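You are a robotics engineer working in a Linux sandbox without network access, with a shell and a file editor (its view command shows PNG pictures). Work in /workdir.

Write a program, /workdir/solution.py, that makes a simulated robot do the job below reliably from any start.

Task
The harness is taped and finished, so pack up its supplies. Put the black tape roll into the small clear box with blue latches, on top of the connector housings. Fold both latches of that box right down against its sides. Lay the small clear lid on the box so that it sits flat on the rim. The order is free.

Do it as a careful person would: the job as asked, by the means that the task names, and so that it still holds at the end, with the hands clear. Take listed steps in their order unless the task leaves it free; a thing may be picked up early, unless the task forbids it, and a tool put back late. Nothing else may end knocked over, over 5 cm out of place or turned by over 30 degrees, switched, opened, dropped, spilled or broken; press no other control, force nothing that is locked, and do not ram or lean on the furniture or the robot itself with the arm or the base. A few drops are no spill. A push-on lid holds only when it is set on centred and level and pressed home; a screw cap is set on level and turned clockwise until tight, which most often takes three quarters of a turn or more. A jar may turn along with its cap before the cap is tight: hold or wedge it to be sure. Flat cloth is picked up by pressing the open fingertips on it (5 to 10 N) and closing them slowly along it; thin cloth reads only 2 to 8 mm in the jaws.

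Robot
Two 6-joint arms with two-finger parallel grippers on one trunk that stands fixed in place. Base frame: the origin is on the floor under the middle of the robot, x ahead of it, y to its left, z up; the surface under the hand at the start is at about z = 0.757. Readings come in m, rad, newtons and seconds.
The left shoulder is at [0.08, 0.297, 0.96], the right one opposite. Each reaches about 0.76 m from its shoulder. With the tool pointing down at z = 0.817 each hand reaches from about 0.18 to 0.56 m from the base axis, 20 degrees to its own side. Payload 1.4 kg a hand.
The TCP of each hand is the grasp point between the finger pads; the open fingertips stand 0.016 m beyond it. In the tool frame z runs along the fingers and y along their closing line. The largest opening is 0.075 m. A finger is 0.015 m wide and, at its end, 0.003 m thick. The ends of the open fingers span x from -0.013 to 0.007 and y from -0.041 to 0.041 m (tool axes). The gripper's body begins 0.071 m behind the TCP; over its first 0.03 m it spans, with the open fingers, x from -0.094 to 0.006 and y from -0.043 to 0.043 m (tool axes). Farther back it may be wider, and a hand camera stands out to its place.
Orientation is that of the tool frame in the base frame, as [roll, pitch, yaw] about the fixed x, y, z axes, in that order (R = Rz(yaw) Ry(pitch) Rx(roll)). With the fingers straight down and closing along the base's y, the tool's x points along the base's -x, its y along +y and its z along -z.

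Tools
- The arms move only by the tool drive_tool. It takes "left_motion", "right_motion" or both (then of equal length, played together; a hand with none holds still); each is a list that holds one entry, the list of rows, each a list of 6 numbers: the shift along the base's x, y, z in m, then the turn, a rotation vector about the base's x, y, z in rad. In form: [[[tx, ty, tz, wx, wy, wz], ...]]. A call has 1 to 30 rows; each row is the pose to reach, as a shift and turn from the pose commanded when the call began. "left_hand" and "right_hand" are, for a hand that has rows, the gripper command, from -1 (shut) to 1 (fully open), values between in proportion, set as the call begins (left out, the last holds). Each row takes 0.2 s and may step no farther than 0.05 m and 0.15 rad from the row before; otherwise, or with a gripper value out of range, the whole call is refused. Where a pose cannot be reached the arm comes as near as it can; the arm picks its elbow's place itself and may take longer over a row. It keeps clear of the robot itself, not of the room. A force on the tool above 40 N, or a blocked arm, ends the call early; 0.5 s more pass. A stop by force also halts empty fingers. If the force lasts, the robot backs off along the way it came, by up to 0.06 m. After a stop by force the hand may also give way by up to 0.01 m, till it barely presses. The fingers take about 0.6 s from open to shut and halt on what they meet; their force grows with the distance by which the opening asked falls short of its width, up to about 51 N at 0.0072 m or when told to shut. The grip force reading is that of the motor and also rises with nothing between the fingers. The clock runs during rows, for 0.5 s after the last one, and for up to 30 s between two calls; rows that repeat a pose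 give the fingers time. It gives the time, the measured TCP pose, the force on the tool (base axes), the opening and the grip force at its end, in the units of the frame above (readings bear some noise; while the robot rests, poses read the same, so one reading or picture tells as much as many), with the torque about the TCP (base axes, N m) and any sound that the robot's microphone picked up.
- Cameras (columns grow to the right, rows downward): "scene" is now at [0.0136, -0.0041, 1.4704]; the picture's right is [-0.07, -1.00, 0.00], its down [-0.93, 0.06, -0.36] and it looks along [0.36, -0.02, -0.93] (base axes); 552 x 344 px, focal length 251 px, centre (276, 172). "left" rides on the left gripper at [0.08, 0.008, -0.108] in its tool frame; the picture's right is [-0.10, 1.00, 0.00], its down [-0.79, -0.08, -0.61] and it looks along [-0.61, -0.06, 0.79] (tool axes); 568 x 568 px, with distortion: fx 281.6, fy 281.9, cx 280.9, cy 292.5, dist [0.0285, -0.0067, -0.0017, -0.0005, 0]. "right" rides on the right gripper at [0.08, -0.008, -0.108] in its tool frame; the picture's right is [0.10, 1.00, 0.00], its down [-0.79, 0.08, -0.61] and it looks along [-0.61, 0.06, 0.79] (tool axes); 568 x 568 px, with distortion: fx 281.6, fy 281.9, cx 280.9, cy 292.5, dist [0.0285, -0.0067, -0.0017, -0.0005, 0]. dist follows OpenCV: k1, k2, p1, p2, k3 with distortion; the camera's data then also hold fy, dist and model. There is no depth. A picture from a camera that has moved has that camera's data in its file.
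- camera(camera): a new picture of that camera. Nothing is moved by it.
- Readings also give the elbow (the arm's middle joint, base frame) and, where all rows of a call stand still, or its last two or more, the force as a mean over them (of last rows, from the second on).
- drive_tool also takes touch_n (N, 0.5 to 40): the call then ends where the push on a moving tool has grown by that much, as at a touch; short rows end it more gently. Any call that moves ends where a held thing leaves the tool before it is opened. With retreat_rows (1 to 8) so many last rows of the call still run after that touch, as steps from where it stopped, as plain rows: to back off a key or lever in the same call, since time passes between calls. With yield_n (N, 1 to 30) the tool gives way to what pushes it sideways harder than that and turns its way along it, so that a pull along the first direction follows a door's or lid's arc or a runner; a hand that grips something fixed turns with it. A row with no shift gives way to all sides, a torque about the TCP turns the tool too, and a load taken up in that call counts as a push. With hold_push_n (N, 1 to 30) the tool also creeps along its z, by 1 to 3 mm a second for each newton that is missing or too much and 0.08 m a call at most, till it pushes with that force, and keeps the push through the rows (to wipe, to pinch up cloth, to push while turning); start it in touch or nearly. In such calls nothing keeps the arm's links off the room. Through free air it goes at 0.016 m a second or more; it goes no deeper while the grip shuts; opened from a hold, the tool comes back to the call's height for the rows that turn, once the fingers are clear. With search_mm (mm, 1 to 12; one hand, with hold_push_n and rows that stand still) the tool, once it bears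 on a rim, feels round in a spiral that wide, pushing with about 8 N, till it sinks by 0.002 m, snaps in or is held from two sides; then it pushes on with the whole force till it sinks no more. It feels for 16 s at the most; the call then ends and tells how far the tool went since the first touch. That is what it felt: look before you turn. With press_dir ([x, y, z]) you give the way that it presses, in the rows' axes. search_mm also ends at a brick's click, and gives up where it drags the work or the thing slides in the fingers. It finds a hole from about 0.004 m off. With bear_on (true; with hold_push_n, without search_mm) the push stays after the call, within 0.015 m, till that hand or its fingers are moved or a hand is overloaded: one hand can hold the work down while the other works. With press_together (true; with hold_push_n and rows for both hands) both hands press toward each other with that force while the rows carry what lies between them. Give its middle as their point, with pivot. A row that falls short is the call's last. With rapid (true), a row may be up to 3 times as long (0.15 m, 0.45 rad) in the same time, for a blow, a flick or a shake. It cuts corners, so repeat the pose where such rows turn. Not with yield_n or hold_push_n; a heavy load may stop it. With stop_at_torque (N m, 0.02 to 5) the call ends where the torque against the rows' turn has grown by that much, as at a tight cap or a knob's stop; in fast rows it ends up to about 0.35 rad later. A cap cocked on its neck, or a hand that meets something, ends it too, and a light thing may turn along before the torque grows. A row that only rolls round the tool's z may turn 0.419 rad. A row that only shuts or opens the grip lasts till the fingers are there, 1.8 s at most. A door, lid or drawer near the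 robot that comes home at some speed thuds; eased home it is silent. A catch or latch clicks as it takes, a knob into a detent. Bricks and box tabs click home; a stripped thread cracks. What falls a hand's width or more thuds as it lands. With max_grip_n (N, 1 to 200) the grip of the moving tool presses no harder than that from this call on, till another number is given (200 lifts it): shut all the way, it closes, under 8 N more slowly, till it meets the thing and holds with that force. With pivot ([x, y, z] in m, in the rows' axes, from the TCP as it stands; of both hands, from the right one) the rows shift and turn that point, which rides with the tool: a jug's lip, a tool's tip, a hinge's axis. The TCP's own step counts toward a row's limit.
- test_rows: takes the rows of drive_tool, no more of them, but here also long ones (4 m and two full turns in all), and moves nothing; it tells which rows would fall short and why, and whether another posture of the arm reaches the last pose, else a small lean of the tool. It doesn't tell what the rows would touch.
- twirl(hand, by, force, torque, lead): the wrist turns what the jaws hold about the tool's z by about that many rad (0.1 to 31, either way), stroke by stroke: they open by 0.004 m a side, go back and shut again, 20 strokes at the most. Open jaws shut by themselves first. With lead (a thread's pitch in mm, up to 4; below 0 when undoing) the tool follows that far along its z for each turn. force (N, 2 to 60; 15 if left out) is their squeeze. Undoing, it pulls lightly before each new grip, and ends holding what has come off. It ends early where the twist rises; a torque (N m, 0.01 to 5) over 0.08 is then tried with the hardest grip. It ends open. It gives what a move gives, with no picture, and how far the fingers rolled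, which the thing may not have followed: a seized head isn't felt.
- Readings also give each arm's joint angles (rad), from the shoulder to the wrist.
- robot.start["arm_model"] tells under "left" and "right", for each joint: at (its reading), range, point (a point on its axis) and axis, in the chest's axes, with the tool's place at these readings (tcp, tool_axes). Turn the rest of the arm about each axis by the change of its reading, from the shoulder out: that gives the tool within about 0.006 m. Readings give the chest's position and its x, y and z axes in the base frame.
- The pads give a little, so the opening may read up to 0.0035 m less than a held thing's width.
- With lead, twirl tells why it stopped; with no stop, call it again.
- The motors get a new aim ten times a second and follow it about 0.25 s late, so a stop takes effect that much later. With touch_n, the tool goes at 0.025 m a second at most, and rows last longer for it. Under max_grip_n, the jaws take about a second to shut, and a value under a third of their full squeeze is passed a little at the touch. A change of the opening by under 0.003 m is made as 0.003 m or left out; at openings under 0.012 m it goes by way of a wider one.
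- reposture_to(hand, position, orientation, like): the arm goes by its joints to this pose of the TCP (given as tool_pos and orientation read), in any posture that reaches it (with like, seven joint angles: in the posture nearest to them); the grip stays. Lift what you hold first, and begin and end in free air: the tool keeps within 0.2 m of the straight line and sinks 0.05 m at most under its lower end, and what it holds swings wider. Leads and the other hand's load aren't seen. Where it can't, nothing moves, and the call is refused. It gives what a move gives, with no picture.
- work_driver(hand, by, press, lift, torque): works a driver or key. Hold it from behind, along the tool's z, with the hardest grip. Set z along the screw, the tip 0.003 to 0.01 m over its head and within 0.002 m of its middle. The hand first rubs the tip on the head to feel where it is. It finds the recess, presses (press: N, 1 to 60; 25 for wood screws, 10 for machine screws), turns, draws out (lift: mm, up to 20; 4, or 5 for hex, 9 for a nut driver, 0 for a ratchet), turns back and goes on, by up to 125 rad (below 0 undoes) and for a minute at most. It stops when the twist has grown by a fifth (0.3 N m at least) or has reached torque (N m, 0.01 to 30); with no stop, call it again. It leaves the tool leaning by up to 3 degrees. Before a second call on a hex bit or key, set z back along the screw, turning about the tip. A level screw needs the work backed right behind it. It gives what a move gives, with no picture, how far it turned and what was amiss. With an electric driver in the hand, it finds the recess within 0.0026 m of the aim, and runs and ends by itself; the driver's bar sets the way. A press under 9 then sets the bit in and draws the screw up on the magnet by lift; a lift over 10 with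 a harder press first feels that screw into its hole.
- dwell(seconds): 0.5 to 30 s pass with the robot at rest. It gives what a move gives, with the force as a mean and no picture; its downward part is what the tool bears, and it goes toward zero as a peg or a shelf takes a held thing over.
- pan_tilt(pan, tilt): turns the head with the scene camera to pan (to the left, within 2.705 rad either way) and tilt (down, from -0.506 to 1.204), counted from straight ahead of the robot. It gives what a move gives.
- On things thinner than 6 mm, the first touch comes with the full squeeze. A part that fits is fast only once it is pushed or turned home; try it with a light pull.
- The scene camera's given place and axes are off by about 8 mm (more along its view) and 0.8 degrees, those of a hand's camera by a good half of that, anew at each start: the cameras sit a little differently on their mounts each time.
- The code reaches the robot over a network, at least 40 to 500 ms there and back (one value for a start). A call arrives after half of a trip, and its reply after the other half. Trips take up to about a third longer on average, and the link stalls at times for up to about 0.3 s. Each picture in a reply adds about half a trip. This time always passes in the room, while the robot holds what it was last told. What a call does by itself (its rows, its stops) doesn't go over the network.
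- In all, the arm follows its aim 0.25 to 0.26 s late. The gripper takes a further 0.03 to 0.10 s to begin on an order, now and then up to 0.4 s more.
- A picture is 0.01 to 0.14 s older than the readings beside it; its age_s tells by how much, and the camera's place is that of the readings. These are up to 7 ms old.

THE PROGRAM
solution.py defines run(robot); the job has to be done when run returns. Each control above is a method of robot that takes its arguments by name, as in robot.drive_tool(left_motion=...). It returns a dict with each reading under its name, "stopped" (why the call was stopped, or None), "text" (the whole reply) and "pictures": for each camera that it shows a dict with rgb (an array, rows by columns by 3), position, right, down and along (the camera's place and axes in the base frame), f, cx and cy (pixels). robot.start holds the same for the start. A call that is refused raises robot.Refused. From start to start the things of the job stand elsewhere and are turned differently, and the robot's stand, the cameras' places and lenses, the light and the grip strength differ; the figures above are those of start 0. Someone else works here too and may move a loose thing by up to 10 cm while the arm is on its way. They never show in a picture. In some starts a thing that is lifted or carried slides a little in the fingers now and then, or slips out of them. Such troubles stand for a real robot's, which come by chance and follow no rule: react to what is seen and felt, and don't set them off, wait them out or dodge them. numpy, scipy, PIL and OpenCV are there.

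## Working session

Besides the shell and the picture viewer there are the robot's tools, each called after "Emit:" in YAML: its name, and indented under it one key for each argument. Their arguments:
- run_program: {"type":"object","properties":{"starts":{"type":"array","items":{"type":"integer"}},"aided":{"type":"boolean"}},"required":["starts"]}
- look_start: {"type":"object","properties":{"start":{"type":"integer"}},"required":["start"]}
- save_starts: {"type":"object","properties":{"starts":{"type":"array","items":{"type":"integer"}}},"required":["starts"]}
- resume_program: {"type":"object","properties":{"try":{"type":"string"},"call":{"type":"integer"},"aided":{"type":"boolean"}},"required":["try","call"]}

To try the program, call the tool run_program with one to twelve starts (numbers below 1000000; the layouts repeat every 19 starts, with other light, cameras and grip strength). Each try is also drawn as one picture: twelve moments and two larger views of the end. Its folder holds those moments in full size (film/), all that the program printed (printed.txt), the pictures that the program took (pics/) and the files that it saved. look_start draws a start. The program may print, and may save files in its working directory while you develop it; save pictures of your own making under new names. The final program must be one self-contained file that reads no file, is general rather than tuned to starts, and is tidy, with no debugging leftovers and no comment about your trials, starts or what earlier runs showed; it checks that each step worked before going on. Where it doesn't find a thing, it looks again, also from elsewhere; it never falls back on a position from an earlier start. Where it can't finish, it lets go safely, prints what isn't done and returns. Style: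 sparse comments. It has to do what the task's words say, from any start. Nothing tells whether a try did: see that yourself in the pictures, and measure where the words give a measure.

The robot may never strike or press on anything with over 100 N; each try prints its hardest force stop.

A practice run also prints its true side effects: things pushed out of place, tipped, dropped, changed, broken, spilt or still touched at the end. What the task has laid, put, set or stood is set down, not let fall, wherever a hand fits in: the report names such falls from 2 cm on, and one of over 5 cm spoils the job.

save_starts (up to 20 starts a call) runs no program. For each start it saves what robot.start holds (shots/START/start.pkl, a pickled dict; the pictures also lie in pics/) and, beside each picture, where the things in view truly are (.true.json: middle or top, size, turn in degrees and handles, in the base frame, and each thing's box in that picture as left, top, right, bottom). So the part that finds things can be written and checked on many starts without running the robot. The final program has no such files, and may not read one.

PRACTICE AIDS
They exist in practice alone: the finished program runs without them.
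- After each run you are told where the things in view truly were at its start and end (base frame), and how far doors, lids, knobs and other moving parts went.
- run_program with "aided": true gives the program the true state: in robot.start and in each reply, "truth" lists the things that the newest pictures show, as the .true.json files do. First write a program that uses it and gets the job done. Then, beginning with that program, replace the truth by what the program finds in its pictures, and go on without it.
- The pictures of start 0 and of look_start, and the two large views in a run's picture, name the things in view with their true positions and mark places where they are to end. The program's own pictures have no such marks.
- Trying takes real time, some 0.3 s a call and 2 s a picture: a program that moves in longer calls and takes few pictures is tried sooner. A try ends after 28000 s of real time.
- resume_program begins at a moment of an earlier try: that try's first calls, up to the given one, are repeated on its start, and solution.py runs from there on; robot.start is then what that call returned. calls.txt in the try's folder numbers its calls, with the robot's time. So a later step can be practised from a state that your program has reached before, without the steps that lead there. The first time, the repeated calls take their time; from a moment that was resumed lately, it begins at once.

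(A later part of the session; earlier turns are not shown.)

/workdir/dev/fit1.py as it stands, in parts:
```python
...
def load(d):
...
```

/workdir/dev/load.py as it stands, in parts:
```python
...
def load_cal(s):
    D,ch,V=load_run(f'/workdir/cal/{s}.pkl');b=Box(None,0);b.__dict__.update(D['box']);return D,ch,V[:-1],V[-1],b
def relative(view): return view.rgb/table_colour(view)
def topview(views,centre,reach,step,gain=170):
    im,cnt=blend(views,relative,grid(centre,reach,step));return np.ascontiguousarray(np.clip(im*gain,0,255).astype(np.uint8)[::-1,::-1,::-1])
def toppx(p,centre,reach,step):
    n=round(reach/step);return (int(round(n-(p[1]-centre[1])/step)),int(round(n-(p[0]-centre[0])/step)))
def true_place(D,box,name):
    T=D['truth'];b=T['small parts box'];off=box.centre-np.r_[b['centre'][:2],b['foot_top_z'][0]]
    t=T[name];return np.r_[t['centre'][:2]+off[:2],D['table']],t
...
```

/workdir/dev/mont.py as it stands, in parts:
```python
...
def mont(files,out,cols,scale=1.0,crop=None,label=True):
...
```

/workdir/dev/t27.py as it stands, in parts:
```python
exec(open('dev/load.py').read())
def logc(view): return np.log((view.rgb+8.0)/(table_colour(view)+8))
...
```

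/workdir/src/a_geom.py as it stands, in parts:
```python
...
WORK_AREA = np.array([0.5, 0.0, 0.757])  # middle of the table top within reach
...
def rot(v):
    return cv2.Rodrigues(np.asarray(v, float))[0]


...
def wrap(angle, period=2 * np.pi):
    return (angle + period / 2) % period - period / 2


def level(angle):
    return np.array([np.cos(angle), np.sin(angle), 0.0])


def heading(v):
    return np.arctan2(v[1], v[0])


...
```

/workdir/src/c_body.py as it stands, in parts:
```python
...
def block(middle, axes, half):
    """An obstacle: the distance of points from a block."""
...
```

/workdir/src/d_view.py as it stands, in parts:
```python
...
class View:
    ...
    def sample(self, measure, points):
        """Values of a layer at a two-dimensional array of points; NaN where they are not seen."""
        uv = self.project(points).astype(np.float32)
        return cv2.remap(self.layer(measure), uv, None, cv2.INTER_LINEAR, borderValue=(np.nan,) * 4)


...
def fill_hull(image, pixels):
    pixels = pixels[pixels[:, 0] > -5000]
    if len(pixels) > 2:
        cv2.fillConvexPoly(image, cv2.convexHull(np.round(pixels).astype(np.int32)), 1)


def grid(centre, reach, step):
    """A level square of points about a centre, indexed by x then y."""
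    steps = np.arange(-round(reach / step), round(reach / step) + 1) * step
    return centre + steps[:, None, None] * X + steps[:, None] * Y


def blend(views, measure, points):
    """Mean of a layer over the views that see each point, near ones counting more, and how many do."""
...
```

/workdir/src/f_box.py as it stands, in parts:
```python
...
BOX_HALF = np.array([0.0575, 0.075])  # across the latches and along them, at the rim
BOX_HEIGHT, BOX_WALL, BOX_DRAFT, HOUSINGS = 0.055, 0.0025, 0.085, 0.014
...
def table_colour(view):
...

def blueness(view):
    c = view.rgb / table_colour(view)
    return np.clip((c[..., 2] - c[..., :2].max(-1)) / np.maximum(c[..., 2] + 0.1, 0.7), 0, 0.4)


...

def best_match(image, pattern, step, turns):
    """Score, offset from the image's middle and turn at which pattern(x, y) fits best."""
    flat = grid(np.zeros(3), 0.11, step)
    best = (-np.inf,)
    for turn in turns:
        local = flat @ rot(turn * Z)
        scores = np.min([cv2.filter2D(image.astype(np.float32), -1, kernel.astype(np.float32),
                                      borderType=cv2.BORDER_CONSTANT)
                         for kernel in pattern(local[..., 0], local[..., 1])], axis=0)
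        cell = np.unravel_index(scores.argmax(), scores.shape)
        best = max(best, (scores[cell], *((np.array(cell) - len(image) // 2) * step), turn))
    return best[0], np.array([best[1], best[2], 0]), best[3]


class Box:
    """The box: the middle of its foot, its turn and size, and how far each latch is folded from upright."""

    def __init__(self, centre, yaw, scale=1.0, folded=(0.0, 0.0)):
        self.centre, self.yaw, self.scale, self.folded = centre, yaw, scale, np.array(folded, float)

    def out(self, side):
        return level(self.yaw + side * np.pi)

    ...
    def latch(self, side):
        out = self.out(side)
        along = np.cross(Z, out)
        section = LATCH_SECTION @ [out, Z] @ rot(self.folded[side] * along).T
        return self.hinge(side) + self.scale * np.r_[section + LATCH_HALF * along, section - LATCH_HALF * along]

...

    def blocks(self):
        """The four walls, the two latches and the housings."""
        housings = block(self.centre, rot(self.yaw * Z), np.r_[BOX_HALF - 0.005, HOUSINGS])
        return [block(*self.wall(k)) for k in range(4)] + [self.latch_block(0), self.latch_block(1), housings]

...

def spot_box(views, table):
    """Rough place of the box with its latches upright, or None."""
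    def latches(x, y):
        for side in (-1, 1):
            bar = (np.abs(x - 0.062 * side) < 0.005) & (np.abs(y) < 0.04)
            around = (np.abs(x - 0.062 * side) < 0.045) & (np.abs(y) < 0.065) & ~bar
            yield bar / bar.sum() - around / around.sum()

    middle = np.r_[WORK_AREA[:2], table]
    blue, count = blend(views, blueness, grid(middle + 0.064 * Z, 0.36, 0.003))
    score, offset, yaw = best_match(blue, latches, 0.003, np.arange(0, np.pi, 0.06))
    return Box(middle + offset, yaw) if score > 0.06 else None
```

View /workdir/dev/a.png

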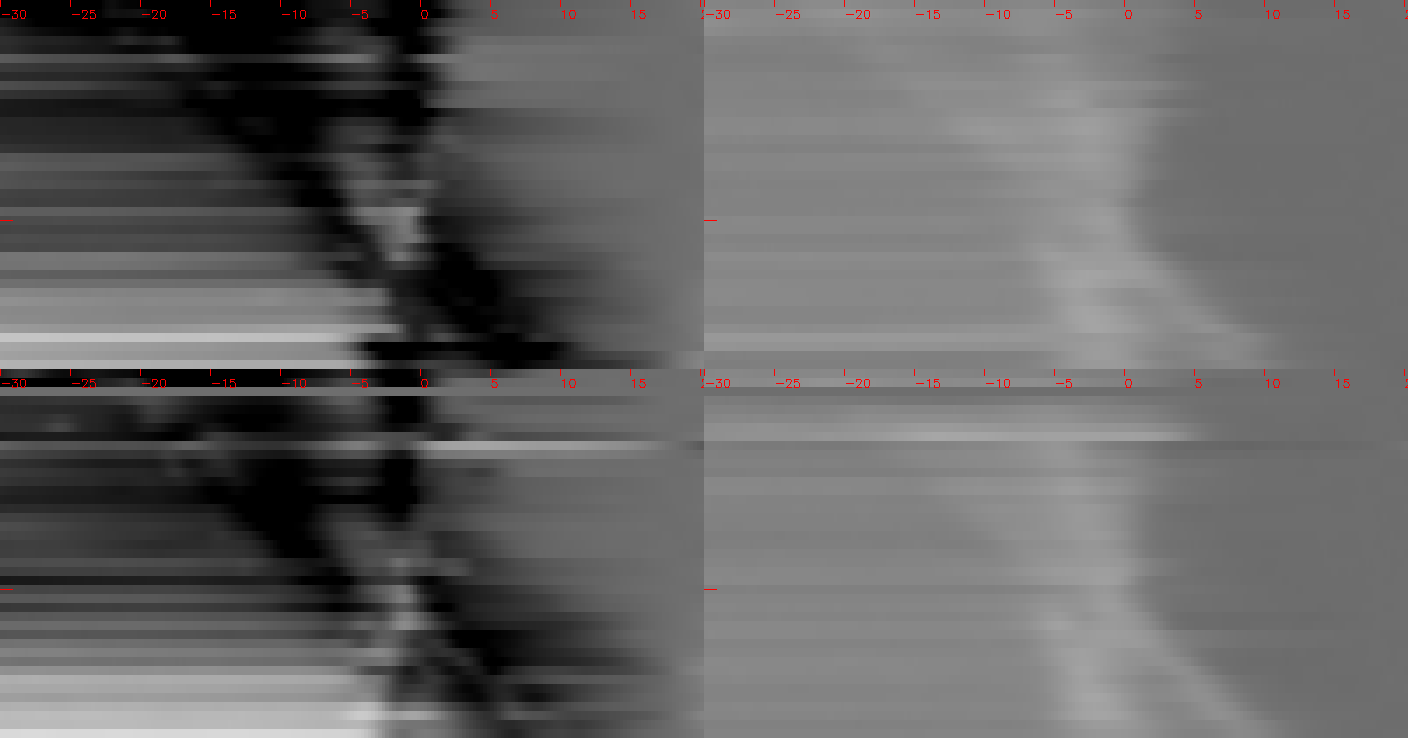

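```bash
cd /workdir && export OMP_NUM_THREADS=1 OPENBLAS_NUM_THREADS=1 && python3 - <<'E'
import re
s=open('src/f_box.py').read()
old=s[s.index('def best_match'):s.index('class Box:')]
new='''def best_match(pattern, step, turns):
    """Score, offset from the middle and turn at which every image of pattern(x, y) fits its kernel best."""
    flat = grid(np.zeros(3), 0.11, step)
    best = (-np.inf,)
    for turn in turns:
        local = flat @ rot(turn * Z)
        scores = np.min([cv2.filter2D(image.astype(np.float32), -1, kernel.astype(np.float32),
                                      borderType=cv2.BORDER_CONSTANT)
                         for image, kernel in pattern(local[..., 0], local[..., 1])], axis=0)
        cell = np.unravel_index(scores.argmax(), scores.shape)
        best = max(best, (scores[cell], *((np.array(cell) - len(scores) // 2) * step), turn))
    return best[0], np.array([best[1], best[2], 0]), best[3]


def versus(inside, outside):
    return inside / inside.sum() - outside / outside.sum()


'''
s=s.replace(old,new)
old=s[s.index('def spot_box'):]
new='''def spot_box(views, table, folded=(0.0, 0.0)):
    """Rough place of the box, or None."""
    middle = np.r_[WORK_AREA[:2], table]
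    places = [Box(np.zeros(3), 0, 1, folded).latch(side).mean(0) for side in (0, 1)]
    blues = [blend(views, blueness, grid(middle + place[2] * Z, 0.36, 0.003))[0] for place in places]

    def latches(x, y):
        for place, blue in zip(places, blues):
            bar = (np.abs(x - place[0]) < 0.005) & (np.abs(y) < 0.04)
            yield blue, versus(bar, (np.abs(x - place[0]) < 0.045) & (np.abs(y) < 0.065) & ~bar)

    score, offset, yaw = best_match(latches, 0.003, np.arange(0, np.pi * (1 + (np.ptp(folded) > 0.3)), 0.06))
    return Box(middle + offset, yaw, 1, folded) if score > 0.06 else None
'''
s=s.replace(old,new)
s=s.replace('''def blueness(view):
    c = view.rgb / table_colour(view)
''','''def relative(view):
    return view.rgb / table_colour(view)


def blueness(view):
    c = relative(view)
''')
open('src/f_box.py','w').write(s)
s=open('dev/load.py').read().replace("def relative(view): return view.rgb/table_colour(view)\n","");open('dev/load.py','w').write(s)
E
cat > src/g_things.py <<'E'


# ---------------------------------------------------------------- finding the tape, the lid and what is in the way

TAPE_RADIUS, TAPE_HEIGHT, CORE_RADIUS = 0.030, 0.0185, 0.0165
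LID_HALF, LID_HEIGHT, LID_RIB = np.array([0.0605, 0.078]), 0.02, 0.005


def climb(score, start, steps):
    """The arguments near start at which a score is highest."""
    simplex = np.r_[[np.zeros(len(steps))], np.eye(len(steps))]
    best = optimize.minimize(lambda x: -score(start + x * steps), simplex[0], method="Nelder-Mead",
                             options=dict(initial_simplex=simplex, xatol=0.03, fatol=1e-4, maxfev=80 * len(steps)))
    return start + best.x * steps


def contrast(views, measure, probes):
    """Mean excess of a layer at some points over others, row by row. probes(view) gives the two sets of points."""
    total = weight = 0
    for view in views:
        more, less = probes(view)
        excess = view.sample(measure, more) - view.sample(measure, less)
        near = np.linalg.norm(more[0, 0] - view.t) ** -2
        total, weight = total + near * np.nansum(excess, 1), weight + near * np.isfinite(excess).sum(1)
    return total / (weight + 0.1 * np.mean(weight) + 1e-9)


def tan(view):
    c = relative(view)
    return np.clip((c[..., 0] - c[..., 2]) + 0.3 * (c[..., 1] - 0.4), -0.1, 0.5)


def darkness(view):
    return np.clip(0.9 - relative(view).max(2), 0, 0.4)


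class Tape:
    """The roll, lying flat: the middle of its top face, and its size."""

    def __init__(self, top, scale=1.0):
        self.top, self.scale = top, scale

    def obstacle(self):
        def distance(points):
            return np.maximum(np.linalg.norm((points - self.top)[..., :2], axis=-1) - TAPE_RADIUS * self.scale,
                              points[..., 2] - self.top[2])

        return distance

    def agreement(self, views):
        """How clearly the card core stands out from the tape round it."""
        ring = np.array([level(angle) for angle in np.linspace(0, 2 * np.pi, 48, endpoint=False)])
        core = self.scale * CORE_RADIUS
        more = self.top + np.array([-0.0006, 0.0006])[:, None, None] * ring + core * ring
        less = self.top + np.array([-0.0035, 0.0035])[:, None, None] * ring + core * ring
        return contrast(views, tan, lambda view: (more, less)).mean()

    def refined(self, views, steps=(0.002, 0.002, 0.002, 0.04)):
        x = climb(lambda x: Tape(x[:3], x[3]).agreement(views), np.r_[self.top, self.scale], np.array(steps))
        return Tape(x[:3], x[3])


def spot_tape(views, middle, reach):
    """Rough place of the roll with its top at the height of middle, or None."""
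    points = grid(middle, reach, 0.002)
    card, dark = blend(views, tan, points)[0], blend(views, darkness, points)[0]

    def roll(x, y):
        r = np.hypot(x, y)[35:-35, 35:-35]
        wound = (r > 0.022) & (r < 0.028)
        yield card, versus(np.abs(r - CORE_RADIUS) < 0.0025, wound)
        yield dark, 0.5 * wound / wound.sum()

    score, offset, _ = best_match(roll, 0.002, [0])
    print('tape score %.3f' % score, end=' ')
    return Tape(middle + offset) if score > 0.03 else None


def tint(view):
    """The faint yellow of clear plastic over the table; NaN where something else is behind it."""
    c = np.log(relative(view) + 0.05)
    red, green, blue = np.moveaxis(cv2.blur(c, (5, 5)), 2, 0)
    plain = (np.abs(red - green) < 0.06) & (np.abs((red + green) / 2 - blue - 0.05) < 0.13) & (green > -0.6)
    return np.where(plain, np.clip(c[..., :2].mean(2) - c[..., 2], -0.1, 0.2), np.nan)


class Lid:
    """The lid: the middle of its underside and its axes, the first across its long sides."""

    def __init__(self, centre, axes):
        self.centre, self.axes = centre, axes

    def out(self, k):
        return self.axes @ level(k * np.pi / 2)

    def obstacle(self):
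        return block(self.centre + LID_HEIGHT / 2 * self.axes[:, 2], self.axes, np.r_[LID_HALF, LID_HEIGHT / 2])

    def agreement(self, views):
        """How clearly the tint ends at the outline of each side."""
        outs, up = np.array([self.out(k) for k in range(4)]), self.axes[:, 2]
        middles = self.centre + np.tile(LID_HALF, 2)[:, None] * outs
        along = np.roll(middles, 1, 0)[:, None] - self.centre
        edges = np.repeat(middles[:, None] + np.linspace(-0.7, 0.7, 60)[:, None] * along, 3, axis=1)
        depth = np.tile([0.0005, 0.0015, 0.003], 60)[:, None] * outs[:, None]

        def probes(view):
            far = ((view.t - middles) * outs).sum(1) < 0
            outline = edges + (far * LID_HEIGHT)[:, None, None] * up
            return outline - depth, outline + depth

        return contrast(views, tint, probes)

    def moved(self, x):
        return Lid(self.centre + x[:3], rot(x[3:]) @ self.axes)

    def refined(self, views, steps=(0.003, 0.003, 0, 0, 0, 0.03)):
        return self.moved(climb(lambda x: self.moved(x).agreement(views).mean(), np.zeros(6), np.array(steps)))


def spot_lid(views, middle, reach, box):
    """Rough place of the lid with its underside at the height of middle, or None."""
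    points = grid(middle + 0.01 * Z, reach, 0.003)
    yellow, count = blend(views, tint, points)
    seen = (count > 0) & (block(box.centre, rot(box.yaw * Z), np.r_[BOX_HALF, 1])(points) > 0.005)
    around = [cv2.GaussianBlur(image.astype(float), (0, 0), 3) for image in (yellow * seen, seen)]
    detail = (yellow - around[0] / np.maximum(around[1], 1e-3)) * seen

    def sides(x, y):
        for across, along, half in ((x, y, LID_HALF), (y, x, LID_HALF[::-1])):
            beyond, beside = np.abs(across) - half[0], np.abs(along) < 0.8 * half[1]
            yield detail, versus(beside & (np.abs(beyond + 0.004) < 0.004), beside & (np.abs(beyond - 0.009) < 0.005))

    score, offset, yaw = best_match(sides, 0.003, np.arange(0, np.pi, 0.05))
    print('lid score %.3f' % score, end=' ')
    return Lid(middle + offset, rot(yaw * Z)) if score > 0.008 else None
E
cat > dev/t28.py <<'E'
exec(open('dev/load.py').read())
for s in map(int,sys.argv[1:]):
    D,ch,V,sc,box=load_cal(s);t0=time.time();print(s,end=' ')
    p,t=true_place(D,box,'insulating tape');m=np.r_[0.53,-0.1,D['table']]
    T=spot_tape(V,m+TAPE_HEIGHT*Z,0.4)
    if T: T=T.refined(V);print((T.top-p-t['size'][2]*Z)*1e3,'size %.3f agree %.2f %.1fs'%(T.scale*0.06/t['size'][0],T.agreement(V),time.time()-t0),end=' | ')
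    p,t=true_place(D,box,'small box lid');t0=time.time()
    L=spot_lid(V,np.r_[0.45,-0.1,D['table']],0.36,box)
    if L:
        L0=L;L=L.refined(V);print((L0.centre-L.centre)[:2]*1e3,(L.centre-p)[:2]*1e3,'%.1f'%np.degrees(wrap(heading(L.axes[:,0])-np.radians(t['yaw']),np.pi)),L.agreement(V)*1e3,'%.1fs'%(time.time()-t0),end='')
    print()
E
python3 dev/t28.py 0 1 2 3 4 5 6 7 8 9 > /tmp/o1 & python3 dev/t28.py 10 11 12 13 14 15 16 17 18 > /tmp/o2; wait; cat /tmp/o1 /tmp/o2
```

```text
0 tape score 0.198 [1.3 1.3 0. ] size 1.104 agree 0.28 1.6s | lid score 0.019 [-0.   3.5] [ 313.7 -162.3] -67.7 [-0.6 -2.3 12.7  8.6] 1.1s
1 tape score 0.175 [-3.7 -0.8 -2.1] size 1.074 agree 0.15 1.5s | lid score 0.010 [ 2.5 -1.2] [-3.6  0. ] -0.9 [17.5  2.2 18.4 14.2] 1.2s
2 tape score 0.192 [-1.8 -0.6 -0.2] size 1.100 agree 0.25 1.4s | lid score 0.017 [-0.3  4.4] [ 364.9 -161.2] 77.9 [-0.3 10.1 34.4  5.4] 1.1s
3 tape score 0.187 [-1.1  0.7 -2.5] size 1.083 agree 0.19 1.5s | lid score 0.011 [0.5 2.5] [ 1.  -0.2] -0.2 [ 9.4 14.3 12.2  9.1] 1.0s
4 tape score 0.184 [ 0.2  1.2 -1.1] size 1.088 agree 0.24 1.4s | lid score 0.016 [-2.8  8.9] [325. -14.] -31.5 [ 9.7 28.2  0.7 -0.9] 1.1s
5 tape score 0.178 [ 0.   0.2 -2.9] size 1.093 agree 0.19 1.4s | lid score 0.013 [0.7 2. ] [ 1.  -0.1] 0.1 [16.3 14.2 11.9  9.4] 1.0s
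6 tape score 0.197 [ 1.2  0.3 -1.6] size 1.092 agree 0.25 1.4s | lid score 0.021 [0.8 0.2] [-0.3 -0. ] 0.5 [24.  23.4 21.7 17.9] 1.0s
7 tape score 0.179 [ 0.4  0.3 -2.8] size 1.087 agree 0.24 1.4s | lid score 0.028 [-1.9 -0.5] [ 316.4 -135.6] 16.8 [22.4 28.2  0.2  0.2] 1.0s
8 tape score 0.189 [-2.2  1.6 -1.6] size 1.097 agree 0.26 1.4s | lid score 0.014 [-1.7  3.9] [332.7 -88.9] 11.4 [12.4 11.4 -0.3 -0.4] 1.1s
9 tape score 0.193 [-1.   0.1 -0.3] size 1.066 agree 0.19 1.4s | lid score 0.026 [1.9 0.6] [320.8 -85.3] -88.3 [10.  29.9  0.2 -0. ] 0.9s
10 tape score 0.196 [-2.4 -0.6 -1.5] size 1.092 agree 0.20 1.7s | lid score 0.020 [0.1 0.4] [ 372.5 -116.1] -62.3 [53.8 17.2 -0.7 -0.4] 1.1s
11 tape score 0.184 [-0.7  0.1 -0.2] size 1.085 agree 0.20 1.5s | lid score 0.015 [-2.   1.9] [243.4 -22. ] 7.8 [ 1.  -3.5 18.9  4.3] 1.0s
12 tape score 0.110 [ 1.5 -0.5 -3.8] size 1.098 agree 0.13 1.5s | lid score 0.020 [0.8 1.9] [-0.1 -1.8] 0.4 [18.7 18.8 25.2 25.6] 1.0s
13 tape score 0.191 [-2.1 -0.2 -3.1] size 1.083 agree 0.16 1.5s | lid score 0.016 [1.2 1.5] [-1.4  0.3] -0.5 [13.9 13.4 21.2 18.5] 1.2s
14 tape score 0.139 [-0.7  0.2 -2.9] size 1.090 agree 0.19 1.4s | lid score 0.016 [2.9 1. ] [-0.6 -0.8] -0.3 [14.8 17.9 14.6 13.2] 1.1s
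15 tape score 0.179 [-0.8  1.  -1.2] size 1.100 agree 0.23 1.5s | lid score 0.012 [ 0.4 -0.6] [-0.1  1. ] 0.0 [11.7 10.6  8.3 12.9] 1.0s
16 tape score 0.182 [-2.7  0.7  0.1] size 1.088 agree 0.23 1.5s | lid score 0.020 [-4.9  2.3] [335.2 -88.6] -30.9 [ 0.4 33.2 33.2  6.3] 1.4s
17 tape score 0.199 [3.2 0.3 0.5] size 1.091 agree 0.30 1.4s | lid score 0.026 [-0.1  6.8] [ 314.8 -139.5] -11.1 [14.1 36.3 -1.5 -0.5] 1.2s
18 tape score 0.183 [ 1.2 -0.3  0.7] size 1.093 agree 0.22 1.4s | lid score 0.018 [1.2 2.5] [369.7 -92.7] -64.4 [19.8 12.5  0.2  0.6] 1.0s
```

```bash
cd /workdir && export OMP_NUM_THREADS=1 OPENBLAS_NUM_THREADS=1 && python3 - <<'E'
s=open('src/g_things.py').read()
s=s.replace('0.030, 0.0185, 0.0165','0.03, 0.0185, 0.018')
s=s.replace("wound = (r > 0.022) & (r < 0.028)","wound = (r > 0.023) & (r < 0.029)")
old=s[s.index("    def refined(self, views, steps=(0.002, 0.002, 0.002, 0.04)):"):s.index("def spot_tape")]
s=s.replace(old,'''    def refined(self, views, steps=(0.002, 0.002, 0, 0.03)):
        x = climb(lambda x: Tape(x[:3], x[3]).agreement(views), np.r_[self.top, self.scale], np.array(steps))
        return Tape(x[:3], x[3])


''')
old=s[s.index("def spot_lid"):]
s=s.replace(old,'''def spot_lid(views, middle, reach, others):
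    """Rough place of the lid with its underside at the height of middle, or None."""
    points = grid(middle + 0.01 * Z, reach, 0.003)
    yellow, count = blend(views, tint, points)
    seen = (count > 0) & (np.min([distance(points) for distance in others], axis=0) > 0.003)
    around = [cv2.GaussianBlur(image.astype(float), (0, 0), 3) for image in (yellow * seen, seen)]
    detail = np.clip(yellow - around[0] / np.maximum(around[1], 1e-3), -0.015, 0.015) * seen

    def corners(x, y):
        def side(across, along, half):
            beyond, beside = across - half[0], np.abs(along) < 0.8 * half[1]
            return versus(beside & (np.abs(beyond + 0.004) < 0.004), beside & (np.abs(beyond - 0.009) < 0.005))

        for a, b in itertools.product((1, -1), repeat=2):
            yield detail, side(a * x, y, LID_HALF) + side(b * y, x, LID_HALF[::-1])

    score, offset, yaw = best_match(corners, 0.003, np.arange(0, np.pi, 0.05))
    print('lid score %.3f' % score, end=' ')
    return Lid(middle + offset, rot(yaw * Z)) if score > 0.006 else None


def solid(view):
    """Pixels that show neither the bare table nor the green floor."""
    c = cv2.GaussianBlur(relative(view), (0, 0), 1.2)
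    grey = c.mean(2) + 0.02
    bare = (np.abs(c / grey[..., None] - 0.98).max(2) < 0.06) & (grey > 0.5)
    return ~bare & (c[..., 1] < 1.3 * c[..., [0, 2]].max(2))


def tall_things(views, table, known):
    """An obstacle of whatever hides the table from all sides up to some height, other than what is known."""
    step, reach, middle = 0.004, 0.48, np.r_[WORK_AREA[:2] + [0.15, 0], table]
    points = grid(middle + 0.01 * Z, reach, step)
    filled = np.min([blend(views, solid, points + height * Z)[0] for height in (0, 0.02, 0.04)], axis=0) > 0.85
    filled &= (np.min([distance(points) for distance in known], axis=0) > 0.006) & (points[..., 0] > 0.3)
    labels, n = ndimage.label(ndimage.binary_opening(filled, np.ones((3, 3))))
    taken = np.zeros(filled.shape, np.uint8)
    for label in np.flatnonzero(np.bincount(labels.ravel())[1:] > 40) + 1:
        fill_hull(taken, np.argwhere(labels == label)[:, ::-1])
    field = np.minimum(ndimage.distance_transform_edt(taken == 0) * step, 1) if taken.any() else np.ones(taken.shape)

    def distance(points):
        cells = np.nan_to_num((points[..., :2] - middle[:2] + reach) / step)
        beside = ndimage.map_coordinates(field, np.moveaxis(cells, -1, 0), order=1, mode="nearest")
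        above = points[..., 2] - table - TALL
        return np.where(above > 0, np.hypot(beside, above), np.where(beside > 0, beside, above))

    return distance
''')
s=s.replace("LID_HALF, LID_HEIGHT, LID_RIB = np.array([0.0605, 0.078]), 0.02, 0.005\n","LID_HALF, LID_HEIGHT, LID_RIB = np.array([0.0605, 0.078]), 0.02, 0.005\nTALL = 0.085  # height allowed for the things that stand about\n")
open('src/g_things.py','w').write(s)
s=open('src/f_box.py').read()
s=s.replace('''    def blocks(self):''','''    def obstacle(self):
        return block(self.centre, rot(self.yaw * Z), self.scale * np.r_[BOX_HALF + [0.008, 0], BOX_HEIGHT])

    def blocks(self):''')
open('src/f_box.py','w').write(s)
E
cat > dev/t28.py <<'E'
exec(open('dev/load.py').read())
ims=[]
for s in map(int,sys.argv[2:]):
    D,ch,V,sc,box=load_cal(s);t0=time.time();print(s,end=' ')
    p,t=true_place(D,box,'insulating tape');m=np.r_[0.53,-0.1,D['table']]
    T=spot_tape(V,m+TAPE_HEIGHT*Z,0.4)
    if T: T=T.refined(V);print((T.top-p-t['size'][2]*Z)*1e3,'size %.3f agree %.2f'%(T.scale*0.06/t['size'][0],T.agreement(V)),end=' | ')
    tall=tall_things(V,D['table'],[box.obstacle(),T.obstacle()])
    p,t=true_place(D,box,'small box lid')
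    L=spot_lid(V,np.r_[0.45,-0.1,D['table']],0.36,[box.obstacle(),T.obstacle(),tall])
    if L:
        L0=L;L=L.refined(V);print((L0.centre-L.centre)[:2]*1e3,(L.centre-p)[:2]*1e3,'%.1f'%np.degrees(wrap(heading(L.axes[:,0])-np.radians(t['yaw']),np.pi)),L.agreement(V)*1e3,'%.1fs'%(time.time()-t0),end='')
    print()
    c=np.r_[0.6,-0.07,D['table']+0.01];top=topview(V,c,0.45,0.003)
    for d,col in ((tall,(0,0,255)),(L.obstacle(),(0,255,255)),(T.obstacle(),(0,255,0))):
        o=(d(grid(c,0.45,0.003))<=0)[::-1,::-1].astype(np.uint8);cv2.drawContours(top,cv2.findContours(o,cv2.RETR_LIST,cv2.CHAIN_APPROX_NONE)[0],-1,col,1)
    ims.append(top)
mont(ims,sys.argv[1],5)
E
python3 dev/t28.py /tmp/a.png 0 1 2 3 4 5 6 7 8 9 > /tmp/o1 & python3 dev/t28.py /tmp/b.png 10 11 12 13 14 15 16 17 18 > /tmp/o2; wait; cat /tmp/o1 /tmp/o2; python3 -c "
import cv2,numpy as np;cv2.imwrite('dev/a.png',np.vstack([cv2.imread('/tmp/a.png'),cv2.imread('/tmp/b.png')]))"
```

```text
0 tape score 0.194 [1.1 1.3 0.5] size 1.011 agree 0.27 | lid score 0.032 [ 3.5 -0. ] [1.1 0.3] -0.0 [22.8 23.4 11.7 16.3] 4.1s
1 tape score 0.169 [-6.5 -0.8  0.5] size 0.964 agree 0.12 | lid score 0.022 [2.5 1.7] [-3.6  0.1] -0.9 [17.4  2.2 18.4 14.2] 3.7s
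2 tape score 0.185 [-2.2 -0.5  0.5] size 1.006 agree 0.24 | lid score 0.023 [ 3.6 -1.3] [-2.   0.5] -0.3 [17.7 10.7 11.8  8.7] 3.8s
3 tape score 0.196 [-3.1  0.9 -0.5] size 0.996 agree 0.14 | lid score 0.022 [3.5 2.7] [ 1.1 -0.4] -0.3 [ 9.6 14.4 12.   9. ] 3.7s
4 tape score 0.180 [-0.8  1.   0.5] size 0.994 agree 0.20 | lid score 0.026 [3.1 2.9] [1.1 1. ] 0.4 [19.3 23.5  9.9  9.9] 3.5s
5 tape score 0.168 [-3.1  0.7  0.5] size 0.992 agree 0.11 | lid score 0.022 [ 3.9 -0.9] [ 0.8 -0.2] -0.3 [16.2 13.8 12.   9.8] 3.6s
6 tape score 0.197 [ 0.3  0.7 -0.5] size 1.002 agree 0.24 | lid score 0.035 [0.8 0.2] [-0.3 -0. ] 0.5 [24.  23.4 21.7 17.9] 3.8s
7 tape score 0.176 [-2.1  0.5  0.5] size 0.983 agree 0.13 | lid score 0.029 [2.2 2.2] [ 0.3 -0.2] 0.1 [13.6 24.5 17.2 14.6] 3.9s
8 tape score 0.178 [-3.4  2.   0.5] size 1.001 agree 0.20 | lid score 0.019 [2.2 2.6] [-1.3  2.4] -1.0 [ 9.4 10.9  8.7  7.8] 4.0s
9 tape score 0.198 [-0.9  0.  -0.5] size 0.979 agree 0.19 | lid score 0.036 [2.1 2.5] [-0.3 -0.3] 0.1 [18.1 22.3 22.8 23.5] 3.7s
10 tape score 0.196 [-3.2 -0.9 -0.5] size 1.002 agree 0.19 | lid score 0.035 [1.3 1.7] [-0.7 -0.4] -0.3 [17.8 17.6 23.4 11.4] 4.1s
11 tape score 0.187 [-0.4  0.1 -0.5] size 0.992 agree 0.20 | lid score 0.019 [5.3 2.5] [-0.9  1.5] -0.4 [ 6.2 12.  13.8 10.4] 3.6s
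12 tape score 0.154 [-0.8  0.  -1.5] size 1.000 agree 0.10 | lid score 0.034 [3.8 1.9] [-0.1 -1.8] 0.4 [18.7 18.8 25.2 25.6] 3.9s
13 tape score 0.194 [-5.3  0.3 -0.5] size 0.980 agree 0.13 | lid score 0.030 [1.2 1.5] [-1.4  0.3] -0.5 [13.9 13.4 21.2 18.5] 3.7s
14 tape score 0.151 [-1.8  0.1 -1.5] size 0.995 agree 0.18 | lid score 0.029 [2.8 1. ] [-0.5 -0.8] -0.2 [14.8 17.9 14.6 13.2] 3.6s
15 tape score 0.184 [-1.3  0.9 -0.5] size 1.006 agree 0.22 | lid score 0.024 [ 3.4 -0.6] [-0.1  1. ] 0.0 [11.7 10.6  8.3 13. ] 3.6s
16 tape score 0.192 [-1.8  0.5 -1.5] size 0.995 agree 0.19 | lid score 0.027 [4.2 2.8] [-0.8  0.8] -0.3 [12.2 20.6 21.7 11.4] 3.9s
17 tape score 0.200 [ 3.6  0.3 -0.5] size 1.003 agree 0.29 | lid score 0.026 [ 0.6 -1.1] [2.1 0.5] -0.1 [20.1 17.7 17.1 11.5] 3.9s
18 tape score 0.199 [ 1.8 -0.6 -0.5] size 1.005 agree 0.21 | lid score 0.024 [3.7 0.8] [ 1.3 -0.9] -0.4 [14.7 15.  16.3  9.8] 4.0s
```

View /workdir/dev/a.png

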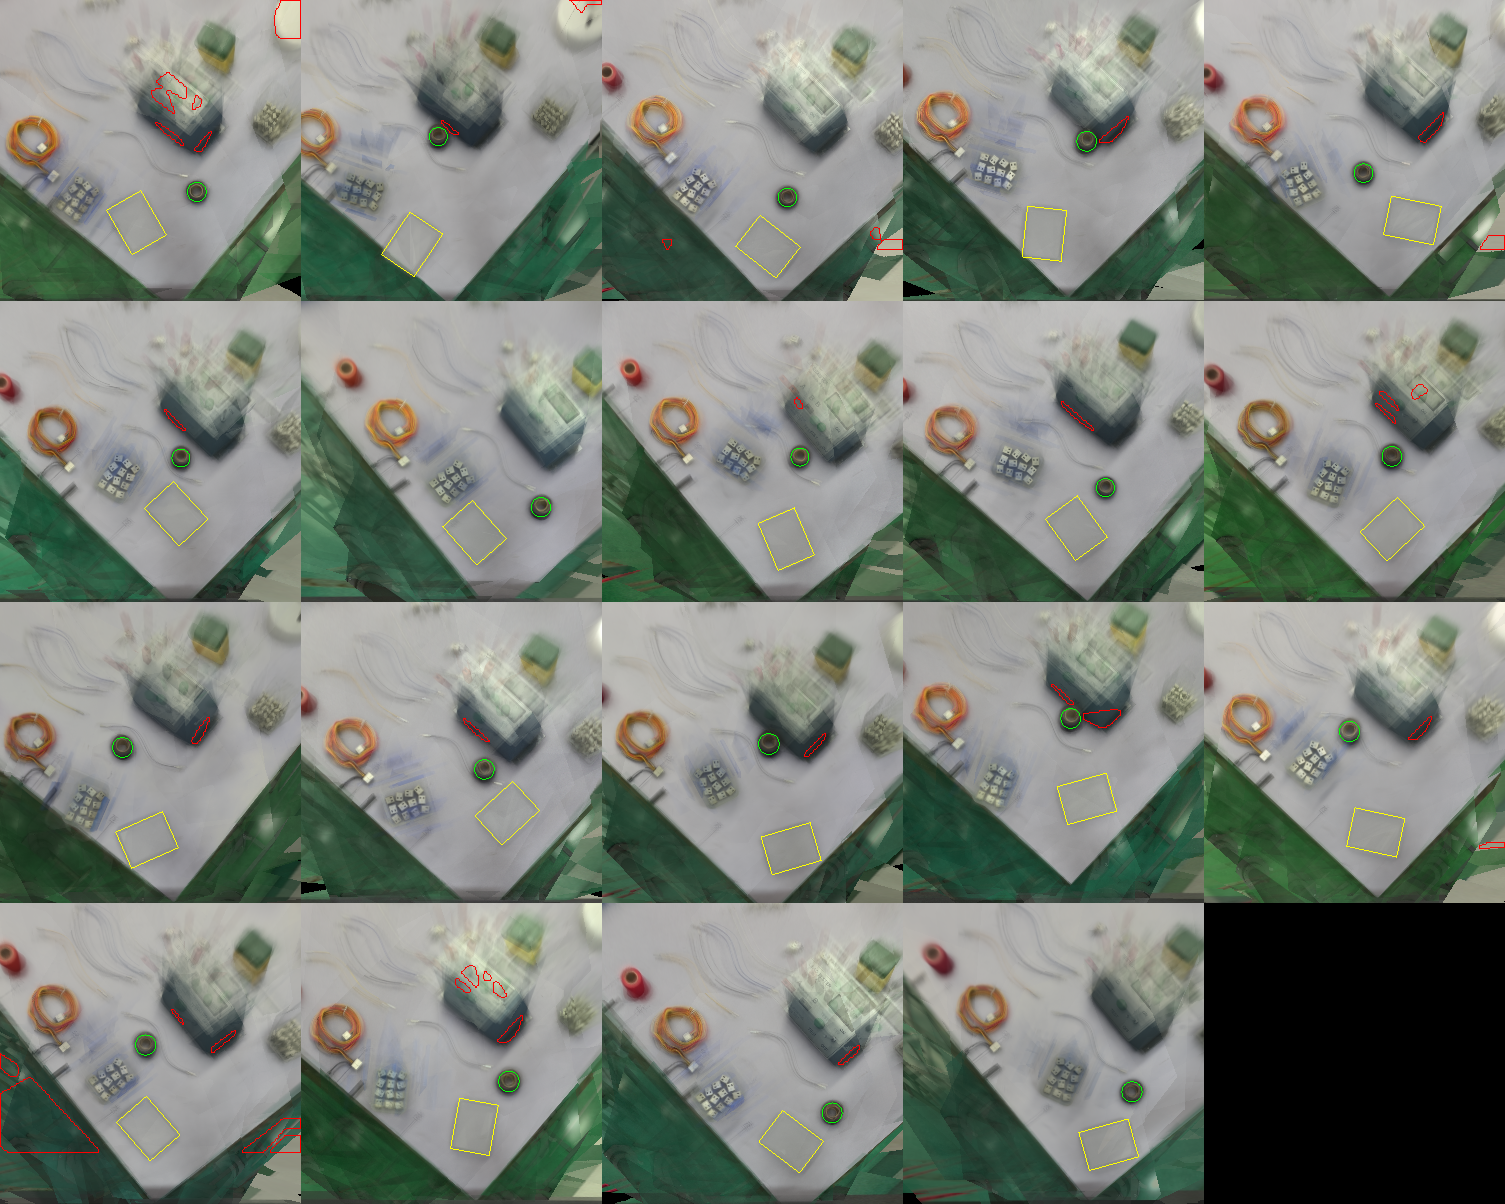

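```bash
cd /workdir && export OMP_NUM_THREADS=1 OPENBLAS_NUM_THREADS=1 && python3 - <<'E'
s=open('src/g_things.py').read()
old=s[s.index("def solid(view):"):s.index("    taken = np.zeros")]
s=s.replace(old,'''def dark_side(view):
    """Pixels that are dark and not the green floor."""
    red, green, blue = np.moveaxis(cv2.GaussianBlur(relative(view), (0, 0), 1.2), 2, 0)
    return (np.maximum(red, blue) < 0.6) & (green < 1.15 * blue + 0.03)


def tall_things(views, table, known):
    """The instruments on the bench as one obstacle, found by their dark sides."""
    step, reach, middle = 0.004, 0.4, np.r_[WORK_AREA[:2] + [0.2, 0], table]
    points = grid(middle + 0.005 * Z, reach, step)
    filled = blend(views, dark_side, points)[0] > 0.7
    filled &= np.min([distance(points) for distance in known], axis=0) > 0.006
    labels = ndimage.label(ndimage.binary_opening(filled, np.ones((4, 4))))[0]
''').replace("[1:] > 40)","[1:] > 100)")
s=s.replace("steps=(0.002, 0.002, 0, 0.03)","steps=(0.002, 0.002, 0.002, 0.03)")
open('src/g_things.py','w').write(s)
E
python3 dev/t28.py /tmp/a.png 0 1 2 3 4 5 6 7 8 9 > /tmp/o1 & python3 dev/t28.py /tmp/b.png 10 11 12 13 14 15 16 17 18 > /tmp/o2; wait; cat /tmp/o1 /tmp/o2 | cut -c1-90; python3 -c "
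import cv2,numpy as np;cv2.imwrite('dev/a.png',np.vstack([cv2.imread('/tmp/a.png'),cv2.imread('/tmp/b.png')]))"
```

```text
0 tape score 0.194 [1.3 1.2 0. ] size 1.012 agree 0.28 | lid score 0.032 [ 3.5 -0. ] [1.1 
1 tape score 0.169 [-3.7 -0.8 -2.1] size 0.985 agree 0.15 | lid score 0.022 [2.5 1.7] [-3.
2 tape score 0.185 [-1.8 -0.6 -0.2] size 1.008 agree 0.25 | lid score 0.023 [ 3.6 -1.3] [-
3 tape score 0.196 [-1.1  0.7 -2.5] size 0.994 agree 0.19 | lid score 0.022 [3.5 2.7] [ 1.
4 tape score 0.180 [ 0.1  1.2 -1. ] size 0.998 agree 0.24 | lid score 0.026 [3.1 2.9] [1.1
5 tape score 0.168 [ 0.   0.2 -2.9] size 1.003 agree 0.19 | lid score 0.022 [ 3.9 -0.9] [ 
6 tape score 0.197 [ 1.3  0.4 -1.6] size 0.999 agree 0.25 | lid score 0.035 [0.8 0.2] [-0.
7 tape score 0.176 [ 0.4  0.3 -2.7] size 0.997 agree 0.24 | lid score 0.029 [2.2 2.2] [ 0.
8 tape score 0.178 [-2.2  1.6 -1.6] size 1.006 agree 0.26 | lid score 0.019 [2.2 2.6] [-1.
9 tape score 0.198 [-1.   0.  -0.3] size 0.977 agree 0.19 | lid score 0.036 [2.1 2.5] [-0.
10 tape score 0.196 [-2.4 -0.6 -1.5] size 1.001 agree 0.20 | lid score 0.035 [1.3 1.7] [-0
11 tape score 0.187 [-0.6  0.1 -0.2] size 0.993 agree 0.20 | lid score 0.019 [5.3 2.5] [-0
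12 tape score 0.154 [ 1.5 -0.5 -3.8] size 1.007 agree 0.13 | lid score 0.034 [3.8 1.9] [-0
13 tape score 0.194 [-2.  -0.2 -3.2] size 0.994 agree 0.16 | lid score 0.030 [1.2 1.5] [-1
14 tape score 0.151 [-0.8  0.2 -2.8] size 0.998 agree 0.19 | lid score 0.029 [2.8 1. ] [-0
15 tape score 0.184 [-0.8  1.  -1.2] size 1.008 agree 0.23 | lid score 0.024 [ 3.4 -0.6] [
16 tape score 0.192 [-2.7  0.7  0.1] size 0.997 agree 0.23 | lid score 0.027 [4.2 2.8] [-0
17 tape score 0.200 [3.2 0.3 0.5] size 1.002 agree 0.31 | lid score 0.026 [ 0.6 -1.1] [2.1
18 tape score 0.199 [ 1.2 -0.3  0.7] size 1.003 agree 0.22 | lid score 0.024 [3.7 0.8] [ 1
```

View /workdir/dev/a.png

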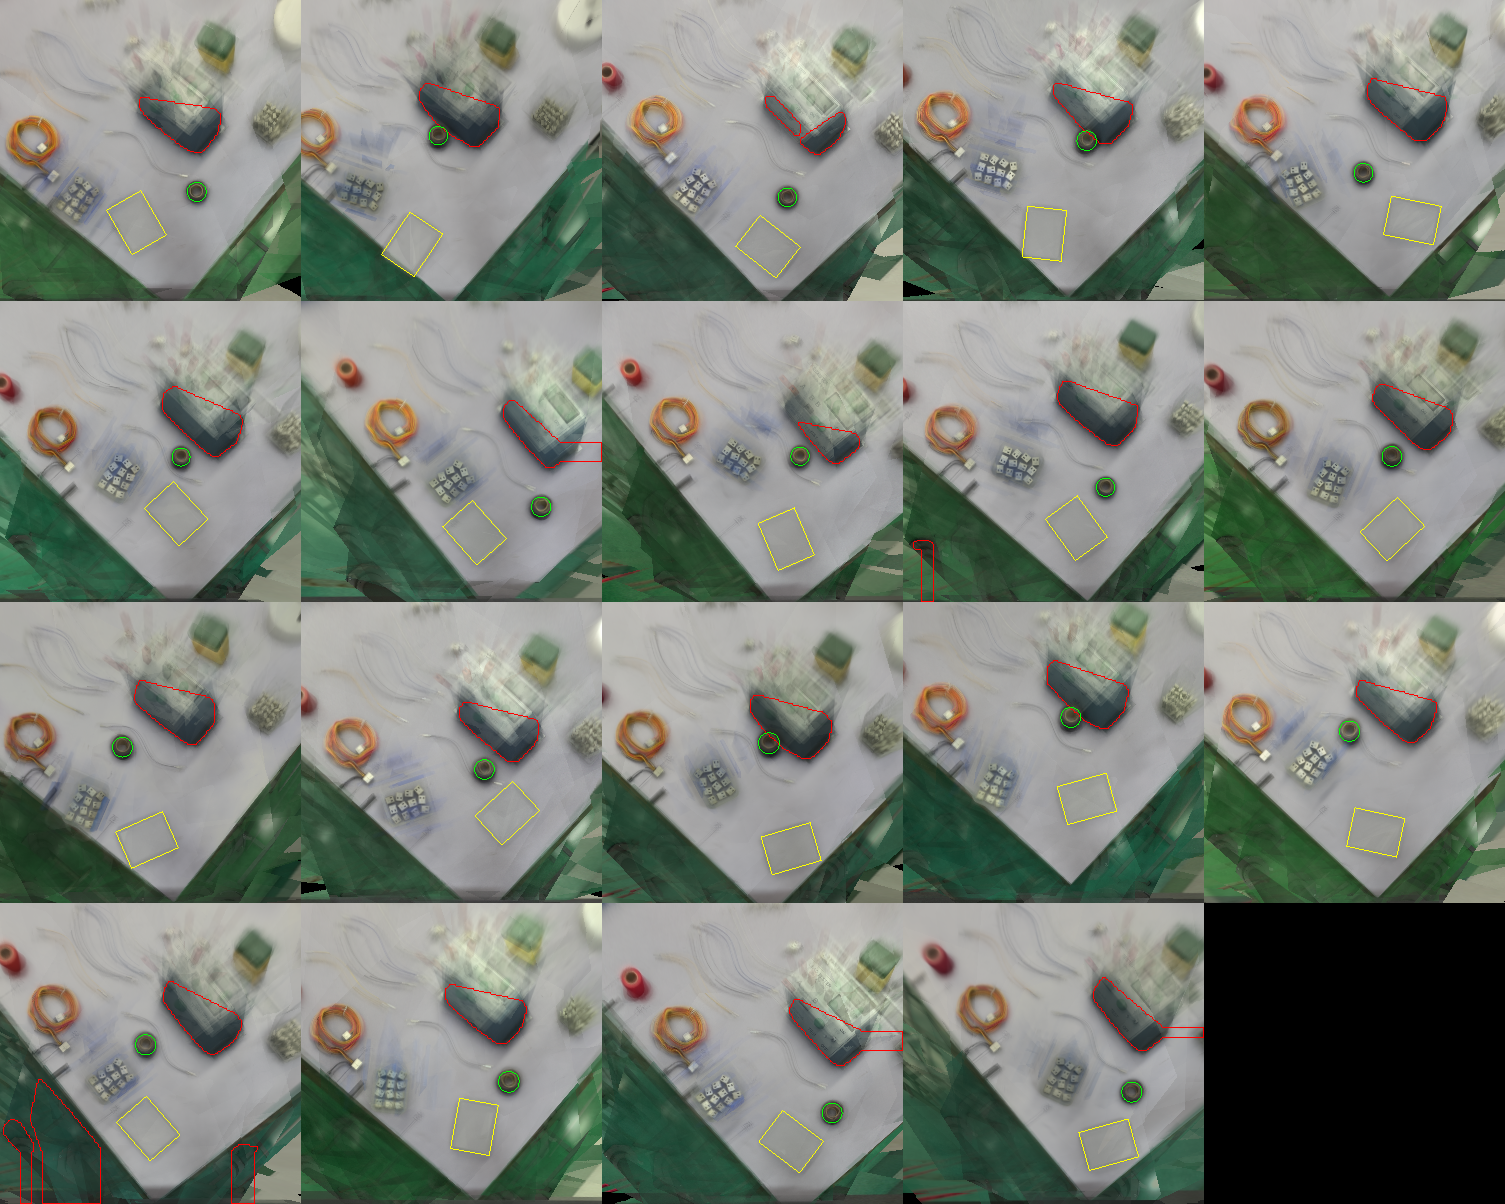

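```bash
cd /workdir && export OMP_NUM_THREADS=1 OPENBLAS_NUM_THREADS=1 && cat > dev/t29.py <<'E'
exec(open('dev/load.py').read())
for s,pts in {15:[(190,1035),(40,1130)],12:[(785,725),(765,725)],7:[(815,440),(845,448)],2:[(785,118),(825,140)],8:[(1085,418),(925,560)],13:[(1075,700),(1065,730)],0:[(165,130),(30,250)]}.items():
    D,ch,V,sc,box=load_cal(s);c=np.r_[0.6,-0.07,D['table']+0.005]
    for u,v in pts:
        p=c+[(150-v%301)*0.003,(150-u%301)*0.003,0];P=grid(p,0.004,0.002)
        a=np.array([w.sample(relative,P).mean((0,1)) for w in V]);a=a[np.isfinite(a).all(1)];d=a[a.max(1)<0.75]
        print(s,len(a),len(d),'R %.2f G/R %.2f B/R %.2f'%tuple(np.median(np.c_[d[:,0],d[:,1]/d[:,0],d[:,2]/d[:,0]],0)),np.percentile(d[:,2]/d[:,0],[10,90])*100,np.percentile(d[:,1]/d[:,2],[10,90])*100)
E
python3 dev/t29.py
```

```text
15 19 18 R 0.37 G/R 1.07 B/R 1.13 [105.  127.7] [91.7 97.2]
15 9 9 R 0.25 G/R 1.95 B/R 1.60 [125.3 168.8] [117.9 127.3]
12 17 15 R 0.21 G/R 1.29 B/R 1.31 [109.1 134.6] [ 95.7 105.1]
12 20 18 R 0.23 G/R 1.13 B/R 1.17 [100.2 129. ] [ 95.  105.8]
7 20 18 R 0.22 G/R 1.17 B/R 1.26 [122.7 133.9] [89.6 94.3]
7 15 15 R 0.28 G/R 1.22 B/R 1.31 [113.9 143.5] [89.  97.9]
2 21 19 R 0.30 G/R 1.16 B/R 1.24 [119.  126.7] [92.4 95. ]
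2 15 15 R 0.30 G/R 1.20 B/R 1.26 [102.5 137.9] [ 92.2 103.1]
8 17 16 R 0.21 G/R 1.25 B/R 1.36 [129.1 139.8] [89.5 93.1]
8 4 4 R 0.40 G/R 1.53 B/R 1.02 [ 94.5 109.7] [146.2 155.4]
13 17 16 R 0.23 G/R 1.16 B/R 1.12 [ 84.1 135.8] [ 95.6 121.6]
13 18 16 R 0.45 G/R 1.00 B/R 1.03 [101.  104.5] [95.5 98.6]
0 14 13 R 0.23 G/R 1.19 B/R 1.35 [113.2 143.1] [86.1 94.7]
0 12 11 R 0.34 G/R 1.77 B/R 1.05 [ 90.2 119.7] [131.9 182.7]
```

```bash
cd /workdir && export OMP_NUM_THREADS=1 OPENBLAS_NUM_THREADS=1 && python3 - <<'E'
s=open('src/g_things.py').read()
old=s[s.index("def dark_side(view):"):]
s=s.replace(old,'''def slate(view):
    """Pixels of the dark blue-grey of the tester's case."""
    red, green, blue = np.moveaxis(cv2.GaussianBlur(relative(view), (0, 0), 1.5), 2, 0)
    return (blue < 0.6) & (blue > 1.14 * red) & (green < 1.08 * blue) & (green > 0.75 * blue)


def find_tester(views, table, known):
    """The tester as an obstacle: the hull of the sides that face the robot, where nothing known stands."""
    step, reach, middle = 0.004, 0.44, np.r_[WORK_AREA[:2] + [0.25, -0.1], table]
    points = grid(middle + 0.005 * Z, reach, step)
    free = np.min([distance(points) for distance in known], axis=0) > 0.003
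    sides = ndimage.binary_opening((blend(views, slate, points)[0] > 0.55) & free, np.ones((4, 4)))
    labels = ndimage.label(ndimage.binary_dilation(sides, iterations=6))[0] * sides
    taken = np.zeros(sides.shape, np.uint8)
    if sides.any():
        fill_hull(taken, np.argwhere(labels == np.bincount(labels[sides]).argmax())[:, ::-1])
    field = ndimage.distance_transform_edt((taken == 0) | ~free) * step if sides.any() else np.ones(sides.shape)

    def distance(points):
        cells = np.nan_to_num((points[..., :2] - middle[:2] + reach) / step)
        beside = ndimage.map_coordinates(field, np.moveaxis(cells, -1, 0), order=1, cval=1.0)
        above = points[..., 2] - table - TESTER_HEIGHT
        return np.where(above > 0, np.hypot(beside, above), np.where(beside > 0, beside, above))

    return distance
''')
s=s.replace("TALL = 0.085  # height allowed for the things that stand about\n","TESTER_HEIGHT = 0.085\n")
s=s.replace("    print('tape score %.3f' % score, end=' ')\n","").replace("    print('lid score %.3f' % score, end=' ')\n","")
s=s.replace("if score > 0.03 else None","if score > 0.08 else None").replace("if score > 0.006 else None","if score > 0.01 else None")
open('src/g_things.py','w').write(s)
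E
sed -i 's/tall_things/find_tester/' dev/t28.py
python3 dev/t28.py /tmp/a.png 0 1 2 3 4 5 6 7 8 9 > /tmp/o1 & python3 dev/t28.py /tmp/b.png 10 11 12 13 14 15 16 17 18 > /tmp/o2; wait; python3 -c "
import cv2,numpy as np;cv2.imwrite('dev/a.png',np.vstack([cv2.imread('/tmp/a.png'),cv2.imread('/tmp/b.png')]))"
```

```text
(no output)
```

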